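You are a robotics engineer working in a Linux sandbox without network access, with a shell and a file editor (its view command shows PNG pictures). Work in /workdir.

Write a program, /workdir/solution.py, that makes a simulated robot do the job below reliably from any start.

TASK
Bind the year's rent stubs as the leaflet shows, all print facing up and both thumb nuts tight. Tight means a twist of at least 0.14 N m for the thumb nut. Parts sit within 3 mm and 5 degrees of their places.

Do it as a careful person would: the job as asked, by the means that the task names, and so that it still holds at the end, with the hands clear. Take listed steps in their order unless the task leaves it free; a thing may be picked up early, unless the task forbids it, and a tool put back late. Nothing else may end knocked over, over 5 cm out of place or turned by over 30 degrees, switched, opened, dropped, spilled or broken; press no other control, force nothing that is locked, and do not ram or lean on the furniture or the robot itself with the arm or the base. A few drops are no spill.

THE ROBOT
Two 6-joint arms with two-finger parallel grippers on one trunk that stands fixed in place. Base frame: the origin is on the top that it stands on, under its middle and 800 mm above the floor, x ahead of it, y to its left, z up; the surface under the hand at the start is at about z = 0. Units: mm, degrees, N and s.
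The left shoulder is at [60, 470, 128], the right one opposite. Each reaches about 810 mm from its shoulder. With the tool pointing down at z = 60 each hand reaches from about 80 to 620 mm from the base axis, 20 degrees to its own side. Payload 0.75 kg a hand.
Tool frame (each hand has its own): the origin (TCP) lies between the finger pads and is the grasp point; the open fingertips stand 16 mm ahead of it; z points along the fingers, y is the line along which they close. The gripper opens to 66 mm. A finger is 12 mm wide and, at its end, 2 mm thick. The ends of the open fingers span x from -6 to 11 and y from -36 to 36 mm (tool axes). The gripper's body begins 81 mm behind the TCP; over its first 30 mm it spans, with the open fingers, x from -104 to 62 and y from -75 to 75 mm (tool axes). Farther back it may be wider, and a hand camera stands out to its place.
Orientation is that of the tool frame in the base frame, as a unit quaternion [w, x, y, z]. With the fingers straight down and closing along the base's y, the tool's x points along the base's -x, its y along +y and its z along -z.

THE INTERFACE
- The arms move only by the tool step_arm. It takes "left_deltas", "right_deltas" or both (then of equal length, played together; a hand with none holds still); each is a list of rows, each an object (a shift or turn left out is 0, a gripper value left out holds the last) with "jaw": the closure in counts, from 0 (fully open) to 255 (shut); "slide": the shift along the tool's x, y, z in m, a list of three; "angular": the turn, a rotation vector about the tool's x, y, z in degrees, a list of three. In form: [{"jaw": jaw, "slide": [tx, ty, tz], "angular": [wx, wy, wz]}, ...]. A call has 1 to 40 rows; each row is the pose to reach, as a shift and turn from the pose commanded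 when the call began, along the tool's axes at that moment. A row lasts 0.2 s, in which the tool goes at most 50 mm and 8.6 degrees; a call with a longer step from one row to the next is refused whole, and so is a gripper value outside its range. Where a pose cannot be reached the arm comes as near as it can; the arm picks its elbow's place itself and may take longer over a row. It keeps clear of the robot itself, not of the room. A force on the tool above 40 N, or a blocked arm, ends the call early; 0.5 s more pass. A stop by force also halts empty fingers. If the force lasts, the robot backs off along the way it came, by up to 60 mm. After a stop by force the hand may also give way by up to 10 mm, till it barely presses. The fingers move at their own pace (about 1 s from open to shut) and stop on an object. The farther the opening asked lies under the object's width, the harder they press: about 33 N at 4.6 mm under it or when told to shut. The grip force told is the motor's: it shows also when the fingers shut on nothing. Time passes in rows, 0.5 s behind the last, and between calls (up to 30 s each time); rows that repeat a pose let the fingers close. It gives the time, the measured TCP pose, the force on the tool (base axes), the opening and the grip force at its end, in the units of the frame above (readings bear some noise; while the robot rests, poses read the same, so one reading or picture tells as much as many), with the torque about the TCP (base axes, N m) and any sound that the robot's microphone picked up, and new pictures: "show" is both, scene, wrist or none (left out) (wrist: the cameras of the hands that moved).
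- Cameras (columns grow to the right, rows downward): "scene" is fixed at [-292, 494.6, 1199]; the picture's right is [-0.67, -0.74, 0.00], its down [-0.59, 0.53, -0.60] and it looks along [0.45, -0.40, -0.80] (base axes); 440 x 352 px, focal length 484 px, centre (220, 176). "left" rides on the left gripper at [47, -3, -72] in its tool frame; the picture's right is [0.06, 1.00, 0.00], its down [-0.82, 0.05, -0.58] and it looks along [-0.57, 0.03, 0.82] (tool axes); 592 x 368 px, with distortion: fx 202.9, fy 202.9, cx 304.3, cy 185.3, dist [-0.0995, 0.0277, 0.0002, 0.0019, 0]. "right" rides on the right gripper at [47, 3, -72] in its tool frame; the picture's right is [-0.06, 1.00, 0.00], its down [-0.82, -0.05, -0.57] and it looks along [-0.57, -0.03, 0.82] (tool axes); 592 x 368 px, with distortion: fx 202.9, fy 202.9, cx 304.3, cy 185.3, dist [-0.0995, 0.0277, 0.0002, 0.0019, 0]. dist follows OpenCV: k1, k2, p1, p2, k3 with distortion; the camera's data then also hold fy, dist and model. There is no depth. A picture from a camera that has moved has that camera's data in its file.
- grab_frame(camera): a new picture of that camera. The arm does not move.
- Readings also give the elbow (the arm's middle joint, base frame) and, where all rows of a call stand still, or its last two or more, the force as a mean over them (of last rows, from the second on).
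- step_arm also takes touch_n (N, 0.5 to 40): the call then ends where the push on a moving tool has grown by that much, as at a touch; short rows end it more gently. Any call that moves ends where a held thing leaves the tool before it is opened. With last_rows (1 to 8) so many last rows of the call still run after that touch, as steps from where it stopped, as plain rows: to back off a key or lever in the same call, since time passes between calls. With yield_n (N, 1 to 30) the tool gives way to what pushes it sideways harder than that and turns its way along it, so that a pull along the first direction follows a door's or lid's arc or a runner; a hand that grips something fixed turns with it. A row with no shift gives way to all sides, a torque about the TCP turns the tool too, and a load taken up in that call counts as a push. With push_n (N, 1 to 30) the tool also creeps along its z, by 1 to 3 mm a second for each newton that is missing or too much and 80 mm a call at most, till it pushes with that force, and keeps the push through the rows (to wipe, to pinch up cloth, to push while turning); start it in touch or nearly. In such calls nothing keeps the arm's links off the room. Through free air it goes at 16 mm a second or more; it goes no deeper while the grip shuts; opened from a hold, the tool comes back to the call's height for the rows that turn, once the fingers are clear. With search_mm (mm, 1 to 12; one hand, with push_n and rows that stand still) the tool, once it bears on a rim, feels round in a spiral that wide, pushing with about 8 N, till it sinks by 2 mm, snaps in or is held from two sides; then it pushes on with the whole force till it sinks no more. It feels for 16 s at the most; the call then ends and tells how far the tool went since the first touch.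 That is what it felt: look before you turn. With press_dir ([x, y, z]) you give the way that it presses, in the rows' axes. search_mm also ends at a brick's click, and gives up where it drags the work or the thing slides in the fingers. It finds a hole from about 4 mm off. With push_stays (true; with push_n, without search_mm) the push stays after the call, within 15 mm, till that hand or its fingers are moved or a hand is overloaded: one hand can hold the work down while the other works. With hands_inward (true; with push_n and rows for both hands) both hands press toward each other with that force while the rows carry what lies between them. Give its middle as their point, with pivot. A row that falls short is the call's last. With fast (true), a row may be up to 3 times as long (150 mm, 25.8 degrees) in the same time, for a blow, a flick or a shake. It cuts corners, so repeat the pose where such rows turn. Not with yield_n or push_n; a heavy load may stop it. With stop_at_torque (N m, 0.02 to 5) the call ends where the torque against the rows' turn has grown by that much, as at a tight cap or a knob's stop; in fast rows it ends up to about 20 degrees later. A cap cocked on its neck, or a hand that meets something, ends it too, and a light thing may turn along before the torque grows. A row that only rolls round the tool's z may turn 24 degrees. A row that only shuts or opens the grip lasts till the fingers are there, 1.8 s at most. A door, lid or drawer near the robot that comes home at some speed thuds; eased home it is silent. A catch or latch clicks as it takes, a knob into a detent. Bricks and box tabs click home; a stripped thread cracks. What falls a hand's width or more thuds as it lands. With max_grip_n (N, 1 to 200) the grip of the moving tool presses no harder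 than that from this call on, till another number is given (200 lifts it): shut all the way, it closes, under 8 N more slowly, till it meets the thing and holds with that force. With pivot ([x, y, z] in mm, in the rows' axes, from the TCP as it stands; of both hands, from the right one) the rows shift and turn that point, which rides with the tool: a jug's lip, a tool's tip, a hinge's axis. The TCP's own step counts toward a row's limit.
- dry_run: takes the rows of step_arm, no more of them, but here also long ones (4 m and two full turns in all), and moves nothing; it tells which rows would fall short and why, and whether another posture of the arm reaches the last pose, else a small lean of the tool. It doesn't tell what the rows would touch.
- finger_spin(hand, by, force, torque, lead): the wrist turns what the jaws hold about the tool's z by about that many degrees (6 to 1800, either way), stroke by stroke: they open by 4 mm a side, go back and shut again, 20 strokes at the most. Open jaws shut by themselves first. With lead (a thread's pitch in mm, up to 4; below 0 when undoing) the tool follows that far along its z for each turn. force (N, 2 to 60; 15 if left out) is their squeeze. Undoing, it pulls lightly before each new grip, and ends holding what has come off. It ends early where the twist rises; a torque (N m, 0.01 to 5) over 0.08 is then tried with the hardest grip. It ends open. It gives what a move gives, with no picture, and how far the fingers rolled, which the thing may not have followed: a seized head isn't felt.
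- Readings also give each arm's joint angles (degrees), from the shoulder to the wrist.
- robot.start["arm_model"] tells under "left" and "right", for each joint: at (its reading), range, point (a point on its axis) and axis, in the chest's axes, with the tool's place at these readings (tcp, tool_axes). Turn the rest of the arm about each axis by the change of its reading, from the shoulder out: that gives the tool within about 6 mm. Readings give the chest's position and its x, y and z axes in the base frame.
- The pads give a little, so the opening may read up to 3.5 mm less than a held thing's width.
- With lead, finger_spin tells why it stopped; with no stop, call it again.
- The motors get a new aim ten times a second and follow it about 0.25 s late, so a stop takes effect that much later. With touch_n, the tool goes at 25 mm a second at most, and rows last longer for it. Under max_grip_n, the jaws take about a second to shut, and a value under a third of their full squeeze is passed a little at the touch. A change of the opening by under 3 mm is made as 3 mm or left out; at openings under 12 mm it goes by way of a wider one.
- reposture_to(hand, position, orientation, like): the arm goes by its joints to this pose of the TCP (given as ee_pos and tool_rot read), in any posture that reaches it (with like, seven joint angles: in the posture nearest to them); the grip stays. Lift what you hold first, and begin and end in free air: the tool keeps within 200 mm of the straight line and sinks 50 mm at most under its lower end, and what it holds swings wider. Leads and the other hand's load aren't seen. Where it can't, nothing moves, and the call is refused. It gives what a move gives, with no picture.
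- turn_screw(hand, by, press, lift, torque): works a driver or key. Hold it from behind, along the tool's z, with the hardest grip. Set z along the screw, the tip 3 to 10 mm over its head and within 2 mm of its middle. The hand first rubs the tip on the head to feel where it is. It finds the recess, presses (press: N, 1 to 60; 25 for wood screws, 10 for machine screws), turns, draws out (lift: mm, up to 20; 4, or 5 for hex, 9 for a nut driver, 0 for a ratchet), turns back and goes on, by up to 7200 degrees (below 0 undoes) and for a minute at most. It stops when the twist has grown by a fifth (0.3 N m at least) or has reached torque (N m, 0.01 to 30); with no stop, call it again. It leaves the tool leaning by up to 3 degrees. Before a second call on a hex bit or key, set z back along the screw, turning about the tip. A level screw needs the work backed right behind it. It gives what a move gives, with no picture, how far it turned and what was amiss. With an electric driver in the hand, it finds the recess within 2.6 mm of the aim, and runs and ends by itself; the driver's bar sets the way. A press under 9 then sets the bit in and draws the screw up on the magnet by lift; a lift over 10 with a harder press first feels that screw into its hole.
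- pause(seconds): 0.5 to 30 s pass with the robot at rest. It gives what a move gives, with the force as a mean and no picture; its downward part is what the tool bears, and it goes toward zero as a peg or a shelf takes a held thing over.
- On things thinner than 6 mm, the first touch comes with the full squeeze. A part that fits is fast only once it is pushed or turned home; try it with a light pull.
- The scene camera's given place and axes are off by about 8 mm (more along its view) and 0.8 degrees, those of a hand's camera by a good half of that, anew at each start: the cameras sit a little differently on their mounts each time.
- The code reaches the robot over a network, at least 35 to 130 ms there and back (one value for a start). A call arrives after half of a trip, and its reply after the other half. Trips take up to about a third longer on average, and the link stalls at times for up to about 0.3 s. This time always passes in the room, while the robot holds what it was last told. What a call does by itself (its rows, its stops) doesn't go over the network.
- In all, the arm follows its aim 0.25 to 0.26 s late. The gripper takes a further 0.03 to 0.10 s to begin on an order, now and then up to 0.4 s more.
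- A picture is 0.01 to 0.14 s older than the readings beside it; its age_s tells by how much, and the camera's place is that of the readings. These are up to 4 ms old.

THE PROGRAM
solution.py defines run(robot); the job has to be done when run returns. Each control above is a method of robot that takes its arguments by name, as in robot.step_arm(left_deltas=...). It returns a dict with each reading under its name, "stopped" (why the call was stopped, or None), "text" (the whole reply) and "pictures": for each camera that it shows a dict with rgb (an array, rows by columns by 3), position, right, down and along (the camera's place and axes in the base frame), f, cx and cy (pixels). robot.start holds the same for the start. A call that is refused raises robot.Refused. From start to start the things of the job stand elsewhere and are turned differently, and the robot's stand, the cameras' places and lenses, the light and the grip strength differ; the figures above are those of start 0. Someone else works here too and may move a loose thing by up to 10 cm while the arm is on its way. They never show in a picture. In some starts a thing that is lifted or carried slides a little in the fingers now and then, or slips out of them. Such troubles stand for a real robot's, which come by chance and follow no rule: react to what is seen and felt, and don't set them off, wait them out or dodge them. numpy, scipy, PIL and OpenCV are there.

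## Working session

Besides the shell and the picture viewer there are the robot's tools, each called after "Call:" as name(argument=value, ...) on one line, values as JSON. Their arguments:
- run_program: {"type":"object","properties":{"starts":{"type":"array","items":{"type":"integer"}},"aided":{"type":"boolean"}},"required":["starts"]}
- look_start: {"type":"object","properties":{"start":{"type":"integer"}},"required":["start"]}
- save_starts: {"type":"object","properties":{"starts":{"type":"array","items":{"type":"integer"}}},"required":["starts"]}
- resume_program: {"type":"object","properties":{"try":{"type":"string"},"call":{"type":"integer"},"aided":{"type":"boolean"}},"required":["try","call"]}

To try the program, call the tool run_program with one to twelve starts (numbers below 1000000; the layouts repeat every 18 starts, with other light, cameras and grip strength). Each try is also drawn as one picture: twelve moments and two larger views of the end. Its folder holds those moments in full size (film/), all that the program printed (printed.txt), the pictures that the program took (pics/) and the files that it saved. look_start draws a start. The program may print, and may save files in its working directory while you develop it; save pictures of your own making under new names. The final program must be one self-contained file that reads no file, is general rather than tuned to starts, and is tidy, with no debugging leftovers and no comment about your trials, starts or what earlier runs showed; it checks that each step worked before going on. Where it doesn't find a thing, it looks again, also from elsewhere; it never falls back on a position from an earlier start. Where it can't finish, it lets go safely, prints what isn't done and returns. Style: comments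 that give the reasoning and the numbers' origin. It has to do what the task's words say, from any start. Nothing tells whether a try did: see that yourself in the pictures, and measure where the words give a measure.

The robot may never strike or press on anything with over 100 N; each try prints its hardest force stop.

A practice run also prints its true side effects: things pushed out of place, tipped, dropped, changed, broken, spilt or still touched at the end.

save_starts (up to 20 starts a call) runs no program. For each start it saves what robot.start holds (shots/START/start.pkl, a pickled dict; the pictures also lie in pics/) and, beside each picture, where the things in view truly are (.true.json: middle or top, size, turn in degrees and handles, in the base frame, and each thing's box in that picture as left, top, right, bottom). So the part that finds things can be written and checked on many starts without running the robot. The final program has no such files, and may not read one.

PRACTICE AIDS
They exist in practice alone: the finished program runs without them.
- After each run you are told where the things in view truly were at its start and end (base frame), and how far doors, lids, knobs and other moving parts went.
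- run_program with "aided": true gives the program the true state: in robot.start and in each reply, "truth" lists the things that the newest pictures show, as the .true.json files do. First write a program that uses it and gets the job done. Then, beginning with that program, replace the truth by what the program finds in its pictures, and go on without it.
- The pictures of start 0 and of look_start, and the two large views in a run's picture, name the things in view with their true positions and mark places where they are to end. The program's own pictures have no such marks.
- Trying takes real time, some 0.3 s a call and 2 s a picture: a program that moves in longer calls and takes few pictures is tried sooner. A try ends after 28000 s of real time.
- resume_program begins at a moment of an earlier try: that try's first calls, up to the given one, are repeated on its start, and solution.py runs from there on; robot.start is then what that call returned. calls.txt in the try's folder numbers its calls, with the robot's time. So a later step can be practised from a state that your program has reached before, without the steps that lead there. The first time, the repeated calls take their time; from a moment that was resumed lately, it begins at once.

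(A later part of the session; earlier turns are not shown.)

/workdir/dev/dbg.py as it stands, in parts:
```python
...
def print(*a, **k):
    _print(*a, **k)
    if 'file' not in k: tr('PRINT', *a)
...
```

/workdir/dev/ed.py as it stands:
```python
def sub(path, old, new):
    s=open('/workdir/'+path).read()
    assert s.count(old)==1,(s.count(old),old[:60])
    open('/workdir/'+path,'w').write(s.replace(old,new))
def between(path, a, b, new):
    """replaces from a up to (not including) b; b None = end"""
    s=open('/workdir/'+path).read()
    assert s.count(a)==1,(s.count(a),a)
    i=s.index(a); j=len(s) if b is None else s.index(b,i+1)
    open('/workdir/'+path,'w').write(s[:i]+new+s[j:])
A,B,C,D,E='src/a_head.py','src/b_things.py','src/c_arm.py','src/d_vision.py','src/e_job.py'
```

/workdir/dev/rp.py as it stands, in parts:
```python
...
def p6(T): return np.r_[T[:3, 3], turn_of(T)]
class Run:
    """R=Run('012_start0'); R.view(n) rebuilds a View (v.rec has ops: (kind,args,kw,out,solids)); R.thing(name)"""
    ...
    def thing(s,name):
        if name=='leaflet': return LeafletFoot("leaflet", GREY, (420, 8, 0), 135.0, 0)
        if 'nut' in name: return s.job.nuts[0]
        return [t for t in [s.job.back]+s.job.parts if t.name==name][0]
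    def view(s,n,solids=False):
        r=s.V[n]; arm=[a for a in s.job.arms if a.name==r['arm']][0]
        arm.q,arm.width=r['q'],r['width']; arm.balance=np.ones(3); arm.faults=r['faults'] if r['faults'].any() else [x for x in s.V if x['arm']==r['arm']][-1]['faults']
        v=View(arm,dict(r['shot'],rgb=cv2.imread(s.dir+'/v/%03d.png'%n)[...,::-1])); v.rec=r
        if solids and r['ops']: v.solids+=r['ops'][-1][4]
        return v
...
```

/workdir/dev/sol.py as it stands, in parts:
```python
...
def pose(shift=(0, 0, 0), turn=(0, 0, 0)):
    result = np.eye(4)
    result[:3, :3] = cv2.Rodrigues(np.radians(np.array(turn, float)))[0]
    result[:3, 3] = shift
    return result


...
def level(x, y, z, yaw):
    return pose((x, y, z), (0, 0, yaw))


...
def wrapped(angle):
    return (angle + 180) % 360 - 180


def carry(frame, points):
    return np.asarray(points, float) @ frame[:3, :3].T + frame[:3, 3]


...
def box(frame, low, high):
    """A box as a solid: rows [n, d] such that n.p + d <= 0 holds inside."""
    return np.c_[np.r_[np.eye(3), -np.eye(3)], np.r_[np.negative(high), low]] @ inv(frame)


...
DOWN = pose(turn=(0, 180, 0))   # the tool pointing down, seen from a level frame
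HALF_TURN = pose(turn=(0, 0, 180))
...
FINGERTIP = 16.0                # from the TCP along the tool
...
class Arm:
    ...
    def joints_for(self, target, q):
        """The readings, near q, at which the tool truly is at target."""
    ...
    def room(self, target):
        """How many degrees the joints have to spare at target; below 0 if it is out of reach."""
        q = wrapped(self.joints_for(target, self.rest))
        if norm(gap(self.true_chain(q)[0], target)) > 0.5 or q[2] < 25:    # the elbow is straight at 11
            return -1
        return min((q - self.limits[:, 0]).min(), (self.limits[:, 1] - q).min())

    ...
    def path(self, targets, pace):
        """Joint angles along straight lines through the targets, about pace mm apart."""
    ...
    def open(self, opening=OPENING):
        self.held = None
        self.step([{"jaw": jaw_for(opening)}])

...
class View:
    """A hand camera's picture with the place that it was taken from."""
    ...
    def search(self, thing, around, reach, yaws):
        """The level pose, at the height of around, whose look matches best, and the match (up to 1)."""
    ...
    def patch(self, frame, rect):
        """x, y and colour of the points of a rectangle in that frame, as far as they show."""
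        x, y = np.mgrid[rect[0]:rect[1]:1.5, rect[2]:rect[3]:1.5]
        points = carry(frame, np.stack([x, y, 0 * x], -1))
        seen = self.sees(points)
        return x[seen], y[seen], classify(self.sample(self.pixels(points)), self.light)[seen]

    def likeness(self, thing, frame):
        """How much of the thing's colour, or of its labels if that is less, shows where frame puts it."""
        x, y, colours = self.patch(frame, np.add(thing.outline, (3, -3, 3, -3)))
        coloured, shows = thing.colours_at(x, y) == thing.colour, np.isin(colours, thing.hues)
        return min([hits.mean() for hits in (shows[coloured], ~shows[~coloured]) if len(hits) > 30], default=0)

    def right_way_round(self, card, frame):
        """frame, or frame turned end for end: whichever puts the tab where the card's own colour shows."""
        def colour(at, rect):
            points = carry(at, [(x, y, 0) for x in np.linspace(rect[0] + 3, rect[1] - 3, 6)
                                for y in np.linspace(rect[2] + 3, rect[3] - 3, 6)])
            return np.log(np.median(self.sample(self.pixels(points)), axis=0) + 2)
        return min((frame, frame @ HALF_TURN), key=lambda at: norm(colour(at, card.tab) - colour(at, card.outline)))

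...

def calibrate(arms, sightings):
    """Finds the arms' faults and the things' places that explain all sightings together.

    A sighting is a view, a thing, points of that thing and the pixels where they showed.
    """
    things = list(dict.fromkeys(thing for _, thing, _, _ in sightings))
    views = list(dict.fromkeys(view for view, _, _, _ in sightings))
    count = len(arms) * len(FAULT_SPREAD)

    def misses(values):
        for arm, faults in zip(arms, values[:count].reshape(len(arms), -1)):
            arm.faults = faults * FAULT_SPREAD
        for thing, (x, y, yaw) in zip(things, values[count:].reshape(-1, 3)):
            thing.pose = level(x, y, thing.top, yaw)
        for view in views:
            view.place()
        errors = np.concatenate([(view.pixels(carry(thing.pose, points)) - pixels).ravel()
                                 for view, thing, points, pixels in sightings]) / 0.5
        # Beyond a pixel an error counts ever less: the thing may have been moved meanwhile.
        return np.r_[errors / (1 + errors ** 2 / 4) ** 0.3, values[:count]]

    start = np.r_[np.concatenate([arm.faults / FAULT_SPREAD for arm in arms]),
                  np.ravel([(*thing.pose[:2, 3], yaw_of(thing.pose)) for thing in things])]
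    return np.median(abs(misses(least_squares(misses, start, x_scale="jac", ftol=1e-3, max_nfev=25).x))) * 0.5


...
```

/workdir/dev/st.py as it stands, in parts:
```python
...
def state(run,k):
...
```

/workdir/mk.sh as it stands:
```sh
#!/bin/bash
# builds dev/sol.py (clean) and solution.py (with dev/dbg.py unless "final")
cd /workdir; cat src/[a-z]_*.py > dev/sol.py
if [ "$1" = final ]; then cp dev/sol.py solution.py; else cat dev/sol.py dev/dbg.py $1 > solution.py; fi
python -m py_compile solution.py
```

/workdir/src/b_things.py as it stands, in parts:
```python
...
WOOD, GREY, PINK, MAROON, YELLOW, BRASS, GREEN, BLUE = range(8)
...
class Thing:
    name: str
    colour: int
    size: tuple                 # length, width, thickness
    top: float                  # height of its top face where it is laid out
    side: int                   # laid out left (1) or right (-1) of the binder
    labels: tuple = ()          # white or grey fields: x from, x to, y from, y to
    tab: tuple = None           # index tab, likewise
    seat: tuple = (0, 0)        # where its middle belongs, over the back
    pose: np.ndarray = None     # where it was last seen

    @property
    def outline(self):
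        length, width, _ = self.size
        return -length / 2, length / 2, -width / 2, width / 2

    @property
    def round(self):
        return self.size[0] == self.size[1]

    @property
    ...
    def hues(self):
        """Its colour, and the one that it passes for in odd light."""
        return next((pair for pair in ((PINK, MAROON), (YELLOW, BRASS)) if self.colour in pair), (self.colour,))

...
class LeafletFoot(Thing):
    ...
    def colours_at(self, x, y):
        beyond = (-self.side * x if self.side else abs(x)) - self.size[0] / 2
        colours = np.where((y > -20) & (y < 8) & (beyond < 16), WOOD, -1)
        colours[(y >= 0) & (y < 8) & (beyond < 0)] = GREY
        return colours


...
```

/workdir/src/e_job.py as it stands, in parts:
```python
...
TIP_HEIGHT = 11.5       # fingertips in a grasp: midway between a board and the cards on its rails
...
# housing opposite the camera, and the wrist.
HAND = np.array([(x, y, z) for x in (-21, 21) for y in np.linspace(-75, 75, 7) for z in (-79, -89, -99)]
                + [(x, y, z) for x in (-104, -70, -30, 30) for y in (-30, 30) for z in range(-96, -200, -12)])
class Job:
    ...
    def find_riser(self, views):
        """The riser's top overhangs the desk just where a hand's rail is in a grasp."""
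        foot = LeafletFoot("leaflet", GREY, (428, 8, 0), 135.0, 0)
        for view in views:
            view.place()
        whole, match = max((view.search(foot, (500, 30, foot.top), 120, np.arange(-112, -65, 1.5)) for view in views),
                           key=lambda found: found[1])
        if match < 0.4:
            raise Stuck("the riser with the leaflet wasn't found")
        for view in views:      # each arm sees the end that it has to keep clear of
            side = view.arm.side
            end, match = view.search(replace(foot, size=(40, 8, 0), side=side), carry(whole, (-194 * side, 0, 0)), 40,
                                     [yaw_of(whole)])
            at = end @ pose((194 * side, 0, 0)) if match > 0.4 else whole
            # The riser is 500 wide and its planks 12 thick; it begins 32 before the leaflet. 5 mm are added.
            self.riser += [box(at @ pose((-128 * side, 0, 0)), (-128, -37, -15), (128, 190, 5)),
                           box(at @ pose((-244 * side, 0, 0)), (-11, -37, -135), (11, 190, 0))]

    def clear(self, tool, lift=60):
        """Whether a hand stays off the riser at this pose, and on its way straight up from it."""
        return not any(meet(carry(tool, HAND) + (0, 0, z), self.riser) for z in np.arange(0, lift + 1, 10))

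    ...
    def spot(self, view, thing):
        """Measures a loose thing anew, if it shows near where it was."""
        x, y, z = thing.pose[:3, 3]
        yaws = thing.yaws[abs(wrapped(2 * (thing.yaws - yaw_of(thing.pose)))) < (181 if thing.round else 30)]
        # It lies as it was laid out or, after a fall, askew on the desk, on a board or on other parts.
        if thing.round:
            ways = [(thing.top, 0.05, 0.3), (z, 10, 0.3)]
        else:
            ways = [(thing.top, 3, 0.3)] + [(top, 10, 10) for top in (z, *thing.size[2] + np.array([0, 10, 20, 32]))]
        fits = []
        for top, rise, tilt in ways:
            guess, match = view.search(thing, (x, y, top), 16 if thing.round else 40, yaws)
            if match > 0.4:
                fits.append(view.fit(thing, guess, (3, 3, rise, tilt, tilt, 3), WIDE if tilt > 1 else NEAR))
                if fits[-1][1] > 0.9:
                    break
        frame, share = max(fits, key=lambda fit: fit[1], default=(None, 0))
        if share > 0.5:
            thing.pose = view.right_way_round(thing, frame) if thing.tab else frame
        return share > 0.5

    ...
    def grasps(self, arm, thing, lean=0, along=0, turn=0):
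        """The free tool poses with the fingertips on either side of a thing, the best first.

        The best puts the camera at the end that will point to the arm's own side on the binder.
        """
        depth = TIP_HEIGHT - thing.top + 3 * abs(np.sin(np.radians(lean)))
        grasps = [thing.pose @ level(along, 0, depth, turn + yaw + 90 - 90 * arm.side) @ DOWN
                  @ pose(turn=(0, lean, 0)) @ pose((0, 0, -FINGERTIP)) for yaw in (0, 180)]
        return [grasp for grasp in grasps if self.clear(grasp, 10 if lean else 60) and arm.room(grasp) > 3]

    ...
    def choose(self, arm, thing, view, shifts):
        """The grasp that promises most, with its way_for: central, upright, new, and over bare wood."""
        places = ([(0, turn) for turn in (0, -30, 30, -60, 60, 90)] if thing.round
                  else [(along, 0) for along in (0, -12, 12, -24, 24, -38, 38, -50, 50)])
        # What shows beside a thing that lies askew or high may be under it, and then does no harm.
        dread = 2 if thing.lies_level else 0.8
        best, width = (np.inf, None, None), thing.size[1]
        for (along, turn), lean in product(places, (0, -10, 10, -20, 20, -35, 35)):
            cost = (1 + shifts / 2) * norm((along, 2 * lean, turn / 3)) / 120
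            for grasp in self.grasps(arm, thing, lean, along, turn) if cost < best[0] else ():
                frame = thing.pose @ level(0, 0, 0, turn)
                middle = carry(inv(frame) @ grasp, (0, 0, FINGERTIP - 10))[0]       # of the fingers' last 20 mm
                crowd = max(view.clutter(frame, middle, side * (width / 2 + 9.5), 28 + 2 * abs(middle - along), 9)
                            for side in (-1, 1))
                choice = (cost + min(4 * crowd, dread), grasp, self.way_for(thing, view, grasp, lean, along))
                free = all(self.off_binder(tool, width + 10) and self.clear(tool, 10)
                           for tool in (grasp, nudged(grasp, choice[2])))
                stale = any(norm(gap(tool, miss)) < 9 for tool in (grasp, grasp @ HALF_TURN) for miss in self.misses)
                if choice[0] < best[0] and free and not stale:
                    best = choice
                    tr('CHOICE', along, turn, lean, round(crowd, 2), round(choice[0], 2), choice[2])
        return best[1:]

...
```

View /tmp/m.png

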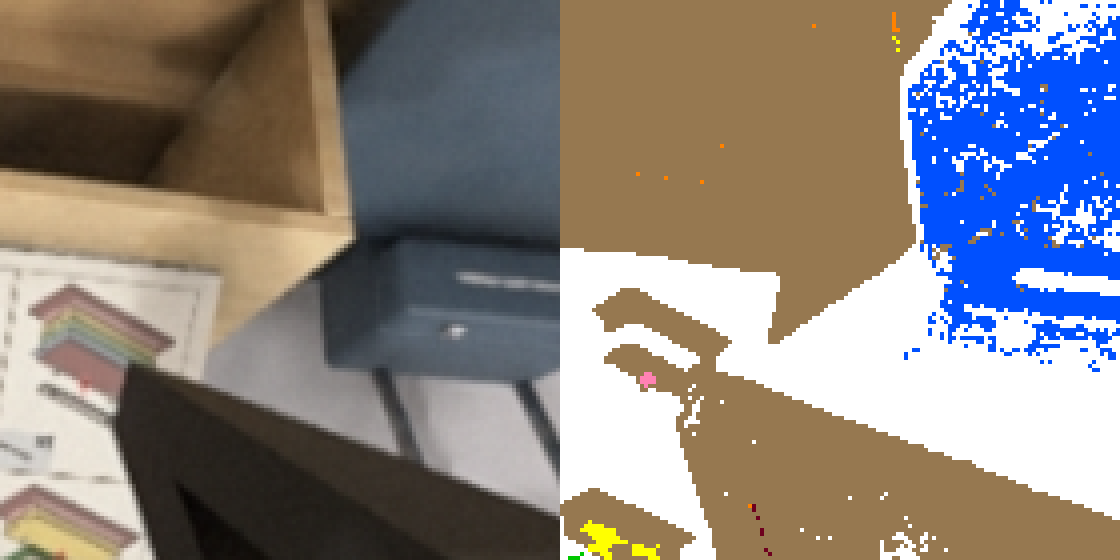

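```bash
cd /workdir && python - <<'E'
import sys; sys.path.insert(0,'dev')
from ed import *
sub(B,'''        beyond = (-self.side * x if self.side else abs(x)) - self.size[0] / 2
        colours = np.where((y > -20) & (y < 8) & (beyond < 16), WOOD, -1)
''','''        beyond = (-self.side * x if self.side else abs(x)) - self.size[0] / 2
        colours = np.where((y > (-4 if self.side else -20)) & (y < 8) & (beyond < 16), WOOD, -1)
''')
E
./mk.sh && cat > /tmp/ris.py <<'E'
import sys,json,glob; sys.path.insert(0,'dev')
from st import *
for run in ['031_start1','031_start2','031_start3','028_start4','031_start5','031_start6','032_start7','032_start8','031_start9','032_start10','032_start11','028_start13','028_start14','028_start1','028_start2','028_start9']:
    R,job=state(run,1); s=run.split('start')[1]
    T=None
    for f in glob.glob(f'shots/{s}/pics/*.true.json'):
        t=json.load(open(f)); t=t if isinstance(t,list) else t.get('things',t)
        for x in t:
            if 'binder leaflet' in x['name']: T=level(*x['centre'][:2],135,x['yaw'])@pose((0,-x['size'][1]/2,0))
    F=[a.faults.copy() for a in job.arms]
    vs=[]
    for n,a,f in zip((2,12),job.arms,F):
        R.V[n]['faults']=f; vs.append(R.view(n))
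    out=[]
    old=View.search
    def srch(v,*a):
        o=old(v,*a); out.append(o); return o
    View.search=srch; job.riser=[]; job.find_riser(vs); View.search=old
    if T is None: print(run,'no truth',[round(o[1],2) for o in out], p6(inv(out[2][0])@out[3][0])); continue
    w=max(out[:2],key=lambda o:o[1])
    print(run,'whole',p6(inv(T)@w[0])[[0,1,5]],round(w[1],2),'L',p6(inv(T)@out[2][0]@pose((194,0,0)))[:2],round(out[2][1],2),'R',p6(inv(T)@out[3][0]@pose((-194,0,0)))[:2],round(out[3][1],2))
E
python /tmp/ris.py
```

```text
031_start1 whole [-2.  10.5 -1. ] 0.9 L [-4.   8.5] 0.86 R [-2.  12.5] 0.86
031_start2 whole [-7.82 15.72 -0.  ] 0.94 L [-7.75 17.72] 0.89 R [-5.83 15.65] 0.97
031_start3 whole [-4.77  7.58  0.  ] 0.93 L [-6.76  7.75] 0.88 R [-4.94  5.58] 0.94
028_start4 whole [1.28 6.31 2.  ] 0.92 L [-6.71  6.73] 0.95 R [-12.91   3.05] 0.96
031_start5 whole [-3.27 18.34 -0.5 ] 0.93 L [-5.27 18.27] 0.87 R [-1.21 16.41] 0.97
031_start6 whole [1.52 9.51 0.  ] 0.93 L [-0.59 15.48] 0.89 R [-0.41  5.48] 0.88
032_start7 no truth [0.94, 0.93, 0.88, 0.91] [385.91   1.91   0.     0.     0.     0.  ]
032_start8 whole [ 6.65 14.49  1.  ] 0.93 L [-3.51 15.32] 0.93 R [ 3.63 11.2 ] 0.95
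031_start9 whole [-3.91  9.01 -0.  ] 0.93 L [-3.91  9.01] 0.89 R [-3.91  9.01] 0.88
032_start10 whole [ 7.62 11.51  0.  ] 0.93 L [-0.35 12.21] 0.94 R [ 1.47 10.04] 0.87
032_start11 whole [0.28 6.36 0.5 ] 0.94 L [4.28 6.15] 0.87 R [0.39 8.36] 0.9
028_start13 whole [-12.48  11.7   -0.5 ] 0.91 L [-2.45 13.53] 0.89 R [-0.45 13.5 ] 0.92
028_start14 whole [-0.8  11.35 -0.5 ] 0.92 L [2.79 8.68] 0.93 R [ 3.49 12.62] 0.95
028_start1 whole [-4.  16.5 -1. ] 0.89 L [-6.  12.5] 0.9 R [-4.  16.5] 0.89
028_start2 whole [-7.96 11.73 -0.  ] 0.95 L [-3.97 11.59] 0.94 R [-3.97 11.59] 0.86
028_start9 whole [-5.76  6.88 -0.  ] 0.93 L [-7.9   8.74] 0.88 R [-3.77  7.02] 0.91
```

```bash
cd /workdir && cat >> /tmp/ris.py <<'E'
    things=[]
    for f in glob.glob(f'shots/{s}/pics/*.true.json'):
        t=json.load(open(f)); things+=t if isinstance(t,list) else t.get('things',t)
    o=[]
    for k,e in ((0,2),(4,2),(1,3),(5,3)):
        p=job.parts[k]
        if p.pose is None: continue
        c=[x for x in things if x['name'] in ('stub block','divider')]
        x=min(c,key=lambda x:norm(np.array(x['centre'][:2])-p.pose[:2,3]))
        true=carry(inv(T),x['centre'])[:2]; side=1 if e==2 else -1
        est=carry(inv(out[e][0]@pose((194*side,0,0))),carry(p.pose,(4.5*(k%2),0,0)))[:2]
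        o.append(f'{p.name[:2]}{k%2} {true.round()} d{(est-true).round()}')
    print('      ',*o)
E
python /tmp/ris.py | grep -v whole
```

```text
       pi0 [-284. -136.] d[ 5. -9.] gr0 [-148. -130.] d[ 6. -7.] pi1 [360. -92.] d[ 6. -6.] gr1 [ 224. -104.] d[ 6. -8.]
       pi0 [-301.  -93.] d[  1. -12.] gr0 [-165. -100.] d[  2. -11.] pi1 [ 349. -165.] d[ 3. -7.] gr1 [ 215. -141.] d[ 2. -8.]
       pi0 [-283. -136.] d[ 2. -8.] gr0 [-148. -133.] d[ 4. -7.] pi1 [ 340. -133.] d[ 4. -6.] gr1 [ 205. -147.] d[ 4. -7.]
       pi0 [-288. -137.] d[-8. -4.] gr0 [-151. -138.] d[-7. -6.] pi1 [ 330. -138.] d[  1. -13.] gr1 [ 194. -152.] d[  1. -10.]
       pi0 [-277. -159.] d[  5. -12.] gr0 [-141. -151.] d[  6. -11.] pi1 [ 340. -102.] d[-5. -9.] gr1 [ 206. -125.] d[ 4. -8.]
       pi0 [-309. -135.] d[  2. -10.] gr0 [-173. -139.] d[  3. -10.] pi1 [ 333. -175.] d[-4. -7.] gr1 [ 198. -167.] d[ 4. -6.]
032_start7 no truth [0.94, 0.93, 0.88, 0.91] [385.91   1.91   0.     0.     0.     0.  ]
       pi0 [-299. -103.] d[-1. -5.] gr0 [-164. -106.] d[ 2. -7.] pi1 [ 341. -127.] d[-13. -10.] gr1 [ 205. -140.] d[-4. -8.]
       pi0 [-285. -114.] d[ -1. -10.] gr0 [-149. -113.] d[-1. -8.] pi1 [ 365. -102.] d[ 3. -6.] gr1 [229. -94.] d[ 2. -7.]
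       pi0 [-284. -144.] d[-1. -8.] gr0 [-148. -139.] d[-0. -9.] pi1 [ 365. -121.] d[ 1. -8.] gr1 [ 230. -123.] d[ 0. -7.]
       pi0 [-321. -127.] d[-7. -1.] gr0 [-185. -130.] d[-7. -3.] pi1 [ 314. -112.] d[ -0. -13.] gr1 [ 179. -133.] d[ -2. -11.]
       pi0 [-263. -172.] d[  2. -10.] gr0 [-128. -154.] d[ 4. -9.] pi1 [ 385. -108.] d[ 3. -4.] gr1 [ 249. -116.] d[ 3. -5.]
       pi0 [-318.  -80.] d[-3. -5.] gr0 [-183.  -82.] d[-1. -4.] pi1 [326. -89.] d[-0. -7.] gr1 [190. -88.] d[-1. -8.]
       pi0 [-284. -136.] d[  6. -13.] gr0 [-148. -130.] d[  8. -10.] pi1 [360. -92.] d[  8. -10.] gr1 [ 224. -104.] d[  8. -12.]
       pi0 [-301.  -93.] d[-2. -6.] gr0 [-165. -100.] d[-1. -5.] pi1 [ 349. -165.] d[ 1. -4.] gr1 [ 215. -141.] d[ 1. -4.]
       pi0 [-285. -114.] d[ 3. -9.] gr0 [-149. -113.] d[ 4. -7.] pi1 [ 365. -102.] d[ 3. -4.] gr1 [229. -94.] d[-7. -5.]
```

```bash
cd /workdir && python - <<'E'
import sys; sys.path.insert(0,'dev')
from ed import *
sub(E,'''it begins 32 before the leaflet. 5 mm are added.
            self.riser += [box(at @ pose((-128 * side, 0, 0)), (-128, -37, -15), (128, 190, 5)),
                           box(at @ pose((-244 * side, 0, 0)), (-11, -37, -135), (11, 190, 0))]''','''it begins 40 before the leaflet. 5 mm are added.
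            self.riser += [box(at @ pose((-128 * side, 0, 0)), (-128, -45, -15), (128, 190, 5)),
                           box(at @ pose((-244 * side, 0, 0)), (-11, -45, -135), (11, 190, 0))]''')
sub(E,'''for x in (-21, 21) for y in np.linspace(-75, 75, 7) for z in (-79, -89, -99)]''','''for x in (-27, 21) for y in np.linspace(-75, 75, 7) for z in (-80, -90, -100, -110)]''')
E
./mk.sh && cat > /tmp/tight.py <<'E'
import sys,json,glob; sys.path.insert(0,'dev')
from st import *
for run in ['031_start1','031_start2','031_start5','032_start7','032_start8','031_start9','032_start10','028_start13','028_start14','028_start1','028_start2','028_start9']:
    R,job=state(run,1); s=run.split('start')[1]
    F=[a.faults.copy() for a in job.arms]
    vs=[]
    for n,a,f in zip((2,12),job.arms,F):
        R.V[n]['faults']=f; vs.append(R.view(n))
    job.riser=[]; job.find_riser(vs)
    o=[]
    for k in (0,1,4,5):
        t=job.parts[k]; arm=job.arms[int(t.side<0)]
        if t.pose is None: continue
        n=len(job.grasps(arm,t))
        o.append(f'{t.name[:2]}{k%2}:{n}'+('' if n else str([l for l in (35,40,45,50,55,60) if any(arm.side*g[1,2]>0 for g in job.grasps(arm,t,l))])))
    print(run,*o)
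E
python /tmp/tight.py
```

```text
031_start1 pi0:2 pi1:2 gr0:2 gr1:0[]
031_start2 pi0:2 pi1:2 gr0:0[55, 60] gr1:2
031_start5 pi0:2 pi1:2 gr0:2 gr1:2
032_start7 pi0:2 pi1:2 gr0:2 gr1:2
032_start8 pi0:2 pi1:2 gr0:0[55, 60] gr1:2
031_start9 pi0:2 pi1:2 gr0:2 gr1:0[55, 60]
032_start10 pi0:2 pi1:2 gr0:2 gr1:2
028_start13 pi0:2 pi1:2 gr0:2 gr1:2
028_start14 pi0:2 pi1:2 gr0:0[55] gr1:0[55]
028_start1 pi0:2 pi1:2 gr0:2 gr1:0[40, 45]
028_start2 pi0:2 pi1:2 gr0:0[55, 60] gr1:2
028_start9 pi0:2 pi1:2 gr0:2 gr1:0[55, 60]
```

```bash
cd /workdir && python - <<'E'
import sys; sys.path.insert(0,'dev')
from ed import *
sub(E,'''HAND = np.array([(x, y, z) for x in (-27, 21) for y in np.linspace(-75, 75, 7) for z in (-80, -90, -100, -110)]''',
'''HAND = np.array([(x, y, z) for x, rear in ((-27, -111), (21, -99))
                 for y in np.linspace(-75, 75, 7) for z in np.linspace(-79, rear, 4)]''')
E
./mk.sh && python /tmp/tight.py
```

```text
031_start1 pi0:2 pi1:2 gr0:2 gr1:0[45]
031_start2 pi0:2 pi1:2 gr0:0[45, 50, 55, 60] gr1:2
031_start5 pi0:2 pi1:2 gr0:2 gr1:2
032_start7 pi0:2 pi1:2 gr0:2 gr1:2
032_start8 pi0:2 pi1:2 gr0:0[45, 50, 55, 60] gr1:2
031_start9 pi0:2 pi1:2 gr0:2 gr1:0[45, 50, 55, 60]
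032_start10 pi0:2 pi1:2 gr0:2 gr1:2
028_start13 pi0:2 pi1:2 gr0:2 gr1:2
028_start14 pi0:2 pi1:2 gr0:0[45, 50, 55] gr1:0[45, 50, 55]
028_start1 pi0:2 pi1:2 gr0:2 gr1:0[40, 45]
028_start2 pi0:2 pi1:2 gr0:0[45, 50, 55, 60] gr1:2
028_start9 pi0:2 pi1:2 gr0:2 gr1:0[45, 50, 55, 60]
```

```bash
cd /workdir && python - <<'E'
import sys,json,glob; sys.path.insert(0,'dev')
from st import *
for run in ['031_start1','028_start14']:
    R,job=state(run,1)
    F=[a.faults.copy() for a in job.arms]
    vs=[]
    for n,a,f in zip((2,12),job.arms,F):
        R.V[n]['faults']=f; vs.append(R.view(n))
    job.riser=[]; job.find_riser(vs)
    t=job.parts[5]; arm=job.arms[1]
    print(p6(t.pose), arm.limits.T)
    for lean in (30,35,40,42,45,48,50,55,60,65):
        depth = TIP_HEIGHT - t.top + 3 * abs(np.sin(np.radians(lean)))
        gs = [t.pose @ level(0, 0, depth, yaw + 90 - 90 * arm.side) @ DOWN @ pose(turn=(0, lean, 0)) @ pose((0, 0, -FINGERTIP)) for yaw in (0, 180)]
        print('  ',lean,[(round(arm.room(g)),wrapped(arm.joints_for(g,arm.rest)).round(),job.clear(g,10),job.clear(g,5),job.clear(g,0)) for g in gs if arm.side*g[1,2]>0])
E
grep -n "draw_out" -A14 runs/031_start1/trace.txt | cut -c1-170 | head -40
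```

```text
[ 422.31 -153.78   16.6     0.      0.    -85.75] [[-175. -104.    2. -175. -105. -175.]
 [ 175.   70.  178.  175.  126.  175.]]
   30 [(20, array([ 52.,  50.,  56., -25.,  97., -45.]), False, False, False)]
   35 [(16, array([ 53.,  54.,  50., -28., 102., -45.]), False, True, True)]
   40 [(12, array([ 54.,  58.,  44., -31., 108., -46.]), False, True, True)]
   42 [(10, array([ 55.,  60.,  41., -33., 110., -46.]), False, True, True)]
   45 [(7, array([ 55.,  63.,  37., -35., 114., -47.]), True, True, True)]
   48 [(4, array([ 56.,  66.,  32., -38., 118., -49.]), True, True, True)]
   50 [(2, array([ 56.,  68.,  28., -40., 120., -50.]), True, True, True)]
   55 [(-1, array([ 57.,  71.,  26., -43., 124., -51.]), True, True, True)]
   60 [(-1, array([ 57.,  86.,  -2., -55., 137., -65.]), True, True, True)]
   65 [(-1, array([ 58.,  72.,  30., -47., 128., -49.]), True, True, True)]
[ 433.61 -169.91   16.6     0.      0.    -80.49] [[-175. -104.    2. -175. -105. -175.]
 [ 175.   70.  178.  175.  126.  175.]]
   30 [(24, array([ 50.,  46.,  62., -25.,  92., -44.]), False, False, False)]
   35 [(21, array([ 51.,  49.,  58., -29.,  97., -44.]), False, True, True)]
   40 [(17, array([ 53.,  53.,  54., -32., 102., -44.]), False, True, True)]
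   42 [(16, array([ 53.,  54.,  52., -33., 104., -44.]), False, True, True)]
   45 [(14, array([ 54.,  56.,  49., -35., 107., -45.]), True, True, True)]
   48 [(11, array([ 54.,  59.,  46., -37., 109., -45.]), True, True, True)]
   50 [(10, array([ 54.,  60.,  44., -39., 111., -46.]), True, True, True)]
   55 [(6, array([ 55.,  64.,  39., -43., 116., -47.]), True, True, True)]
   60 [(1, array([ 56.,  69.,  32., -48., 121., -50.]), True, True, True)]
   65 [(-1, array([ 57.,  87.,  -1., -62., 133., -68.]), True, True, True)]
182: 174  300.7 == draw_out ['right', 'green divider']
183- 175  303.9    move r [ 341. -149.   47.] err [-0.97  0.39 -1.84 -0.11  0.15 -0.23] F [1.5, 1.0, 3.1] w 65.9 
184- 176  304.6    move r [ 341. -149.   35.] err [-0.66 -0.4  -1.3  -0.03  0.15  0.15] F [0.0, 2.2, 2.2] w 65.9 
185- 177  306.8    move r [ 421. -142.   35.] err [ 0.04  0.71 -1.06  0.22  0.03  0.09] F [-8.8, -12.9, 1.0] w 65.9 
186- 178  306.8 SPOT v52 green divider True [ 421.88 -152.93   17.47] yaw -86 tilt [0. 0.] share 1.00
187- 178  306.8 == shift ['right', 'green divider']
188- 180  308.4    move r [ 421. -142.   36.] err [ 0.   -0.67 -4.5  -0.12  0.37  0.03] F [6.4, 8.7, -2.3] w 61.9 
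189- 181  309.1    move r [ 421. -142.   36.] err [ 0.89  1.27  0.27  0.23 -0.03 -0.02] F [-2.6, -4.2, -2.3] w 61.9 
190- 182  310.5    move r [ 421. -142.   26.] err [ 0.26  0.35 -0.88  0.26  0.03  0.05] F [1.1, 1.9, 2.1] w 61.9 
191- 183  312.2    shut 51.5 9.3
192- 184  314.6    move r [ 338. -148.   26.] err [-0.7  -0.45 -3.49  0.01  0.22 -0.14] F [2.1, 3.8, 0.7] w 51.5 
193- 186  316.5    move r [ 341. -149.   35.] err [-1.86 -1.59 -7.12 -0.47  0.57  0.11] F [-2.7, -4.7, -1.0] w 65.9 
194- 187  320.1    move r [ 339. -167.   73.] err [ 0.43 -1.1  -0.12  0.07 -0.11 -0.06] F [1.3, 0.8, 3.0] w 65.9 
195- 188  320.1 SPOT v53 green divider True [ 337.53 -160.75   17.35] yaw -86 tilt [-0.  0.] share 1.00
196- 188  320.1 CHOICE 0 0 0 0.0 0.0 [-0. -0.  0.]
```

```bash
cd /workdir && python - <<'E'
import sys; sys.path.insert(0,'dev')
from ed import *
# riser clearance
sub(E,'for z in np.arange(0, lift + 1, 10))','for z in np.linspace(0, lift, 7))')
sub(E,'self.clear(grasp, 10 if lean else 60)','self.clear(grasp, 6 if lean else 60)')
sub(E,'28 + 2 * abs(middle - along)','34 + 2 * abs(middle - along)')
# hues
sub(B,'''    pose: np.ndarray = None     # where it was last seen
''','''    mirrors: tuple = ()         # colours of its surroundings that it takes on
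    pose: np.ndarray = None     # where it was last seen
''')
between(B,'''        """Its colour, and the one''','''    @property
    def holes''','''        """Its colour, and those that it passes for in odd light."""
        pairs = [pair for pair in ((PINK, MAROON), (YELLOW, BRASS)) if self.colour in pair]
        return sum(pairs, (self.colour, *self.mirrors))

    @property
    def symmetric(self):
        """Whether it is the same when turned end for end."""
        return not (self.labels or self.tab)

    @property
    def yaws(self):
        """The turns worth telling apart in a first search."""
        half = 0 if self.round else 90 if self.symmetric else 180
        return -90 + np.arange(-half, half + 1, 6)

''')
sub(D,'''        if thing.round:
            colours[colours == YELLOW] = BRASS''','''        if thing.colour == BRASS:
            colours[colours == YELLOW] = BRASS''')
between(D,'    def right_way_round','\n\ndef calibrate','''    def share(self, hues, frame, x, y, length, width):
        """How much of a place in that frame has these colours."""
        _, _, colours = self.patch(frame, (x - length / 2, x + length / 2, y - width / 2, y + width / 2))
        return np.isin(colours, hues).sum() / max(len(colours), 1)

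    def clutter(self, frame, *place):
        """How much of it isn't bare wood."""
        return self.share(range(GREY, BLUE + 1), frame, *place)

    def tab_shows(self, card, frame):
        return self.share(card.colour, frame, np.mean(card.tab[:2]), np.mean(card.tab[2:]), 5, 8)

    def right_way_round(self, card, frame):
        """frame, or frame turned end for end: whichever has the card's colour at the tab and not at the holes."""
        return max((frame, frame @ HALF_TURN), key=lambda at: 2 * self.tab_shows(card, at)
                   - sum(self.share(card.colour, at, x, y, 3.1, 3.1) for x, y, _ in card.holes))

    def sits(self, part, seat):
        """Whether a part shows at its seat, print up. Beside the posts it would stand out over the stack's edge."""
        overhang = max(self.share(part.colour, seat, x, -part.size[1] / 2 - 8, 20, 4) for x in (-45, 45))
        return (self.likeness(part, seat) > 0.75 and (part.symmetric or overhang < 0.3)
                and (not part.tab or self.tab_shows(part, seat) > 0.5))
''')
E
./mk.sh && cat > /tmp/conf.py <<'E'
import sys,glob; sys.path.insert(0,'dev')
from rp import *
for run in sorted(x.split('/')[-1] for x in glob.glob('runs/'+sys.argv[1]+'*')):
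    R=Run(run); job=R.job; o=[]
    for n,r in enumerate(R.V):
        if not r['by'].startswith(('confirm','in_place')) and 'in_place' not in r['by']: continue
        k=r['stack']+(0 if r['by'].startswith('confirm') else int(sys.argv[2]))
        job.stack=([job.back]+job.parts)[:k]; part=job.stack[-1]; job.back.pose=r['back']; v=R.view(n)
        seat=job.seat(part)
        sh=[seat@pose((x,y,0)) for x,y in product((-2,0,2),repeat=2)]
        ok=sum(v.sits(part,s) for s in sh)
        like=max(v.likeness(part,s) for s in sh)
        over=max(v.share(part.colour, seat, x, -part.size[1] / 2 - 8, 20, 4) for x in (-45, 45))
        tab=v.tab_shows(part,seat) if part.tab else 1
        o.append(f'{ok}' if ok>5 and tab>.8 else f' [v{n} {part.name} n{ok} l{like:.2f} o{over:.2f} t{tab:.2f}] ')
    print(run,''.join(o))
E
python /tmp/conf.py 031 0; python /tmp/conf.py 032 0
```

```text
031_start1  [v31 binder back n0 l0.57 o0.00 t1.00]  [v36 pink stub block n0 l0.00 o0.00 t1.00]  [v41 pink divider n0 l0.00 o0.00 t0.00]  [v46 yellow stub block n0 l0.00 o0.00 t1.00]  [v51 yellow divider n0 l0.00 o0.00 t0.00]  [v58 green stub block n0 l0.00 o0.00 t1.00]  [v67 green divider n0 l0.00 o0.00 t0.00]  [v73 blue stub block n0 l0.00 o0.00 t1.00]  [v81 blue divider n0 l0.00 o0.00 t0.92]  [v94 cover n0 l0.44 o0.00 t1.00] 69
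031_start2  [v34 binder back n0 l0.56 o0.00 t1.00]  [v40 pink stub block n0 l0.06 o0.00 t1.00]  [v45 pink divider n0 l0.00 o0.00 t0.00]  [v51 yellow stub block n0 l0.00 o0.00 t1.00]  [v58 yellow divider n0 l0.00 o0.00 t0.00]  [v64 green stub block n0 l0.04 o0.00 t1.00] 99 [v79 green divider n0 l0.00 o0.00 t0.00]  [v84 blue stub block n0 l0.00 o0.00 t1.00]  [v89 blue divider n0 l0.00 o0.00 t1.00]  [v96 cover n0 l0.47 o0.00 t1.00] 89
031_start3  [v32 binder back n0 l0.56 o0.00 t1.00]  [v38 pink stub block n0 l0.00 o0.00 t1.00]  [v44 pink divider n0 l0.00 o0.00 t0.00]  [v49 yellow stub block n0 l0.00 o0.00 t1.00]  [v55 yellow divider n0 l0.00 o0.00 t0.00]  [v60 green stub block n0 l0.00 o0.00 t1.00]  [v66 green divider n0 l0.00 o0.00 t0.00]  [v84 blue stub block n0 l0.00 o0.00 t1.00]  [v90 blue divider n0 l0.00 o0.00 t1.00]  [v103 cover n0 l0.47 o0.00 t1.00] 69
031_start5  [v32 binder back n0 l0.57 o0.00 t1.00]  [v38 pink stub block n0 l0.00 o0.00 t1.00]  [v43 pink divider n0 l0.00 o0.00 t0.00]  [v48 yellow stub block n0 l0.00 o0.00 t1.00]  [v53 yellow divider n0 l0.00 o0.00 t0.00]  [v59 green stub block n0 l0.00 o0.00 t1.00]  [v70 green divider n0 l0.00 o0.00 t0.00]  [v76 blue stub block n0 l0.00 o0.00 t1.00]  [v84 blue divider n0 l0.00 o0.00 t1.00]  [v91 cover n0 l0.41 o0.00 t1.00]  [v92 cover n0 l0.40 o0.00 t1.00]  [v133 cover n0 l0.47 o0.00 t1.00]  [v147 clamp bar n5 l0.78 o0.21 t1.00] 9
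031_start6  [v31 binder back n0 l0.55 o0.00 t1.00]  [v36 pink stub block n0 l0.00 o0.00 t1.00]  [v42 pink divider n0 l0.00 o0.00 t0.00]  [v48 yellow stub block n0 l0.00 o0.00 t1.00]  [v53 yellow divider n0 l0.00 o0.00 t0.00]  [v59 green stub block n0 l0.00 o0.00 t1.00]  [v64 green divider n0 l0.00 o0.00 t0.00]  [v69 blue stub block n0 l0.00 o0.00 t1.00]  [v76 blue divider n0 l0.00 o0.00 t1.00]  [v83 cover n0 l0.38 o0.00 t1.00]  [v84 cover n0 l0.38 o0.00 t1.00]  [v92 cover n0 l0.32 o0.00 t1.00]  [v93 cover n0 l0.33 o0.00 t1.00]  [v129 cover n0 l0.25 o0.00 t1.00] 
031_start9  [v31 binder back n0 l0.55 o0.00 t1.00]  [v37 pink stub block n0 l0.00 o0.00 t1.00]  [v43 pink divider n0 l0.00 o0.00 t0.00]  [v49 yellow stub block n0 l0.00 o0.00 t1.00]  [v55 yellow divider n0 l0.00 o0.00 t0.00]  [v65 green stub block n0 l0.00 o0.00 t1.00]  [v71 green divider n0 l0.00 o0.00 t0.00]  [v77 blue stub block n0 l0.00 o0.00 t1.00]  [v83 blue divider n0 l0.00 o0.00 t1.00]  [v90 cover n0 l0.49 o0.00 t1.00] 99
032_start10 999 [v77 yellow divider n0 l0.99 o0.95 t0.00] 99999999
032_start11 99999999999
032_start7 9999999999 [v123 right thumb nut n0 l0.00 o0.00 t1.00]  [v124 right thumb nut n0 l0.00 o0.00 t1.00] 9 [v163 left thumb nut n0 l0.01 o0.00 t1.00]  [v164 left thumb nut n0 l0.01 o0.00 t1.00]  [v188 left thumb nut n0 l0.61 o0.00 t1.00]  [v189 left thumb nut n0 l0.05 o0.00 t1.00]  [v196 left thumb nut n0 l0.07 o0.00 t1.00]  [v197 left thumb nut n0 l0.01 o0.00 t1.00]  [v219 left thumb nut n0 l0.00 o0.00 t1.00]  [v220 left thumb nut n0 l0.03 o0.00 t1.00] 
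032_start8 999999999999
```

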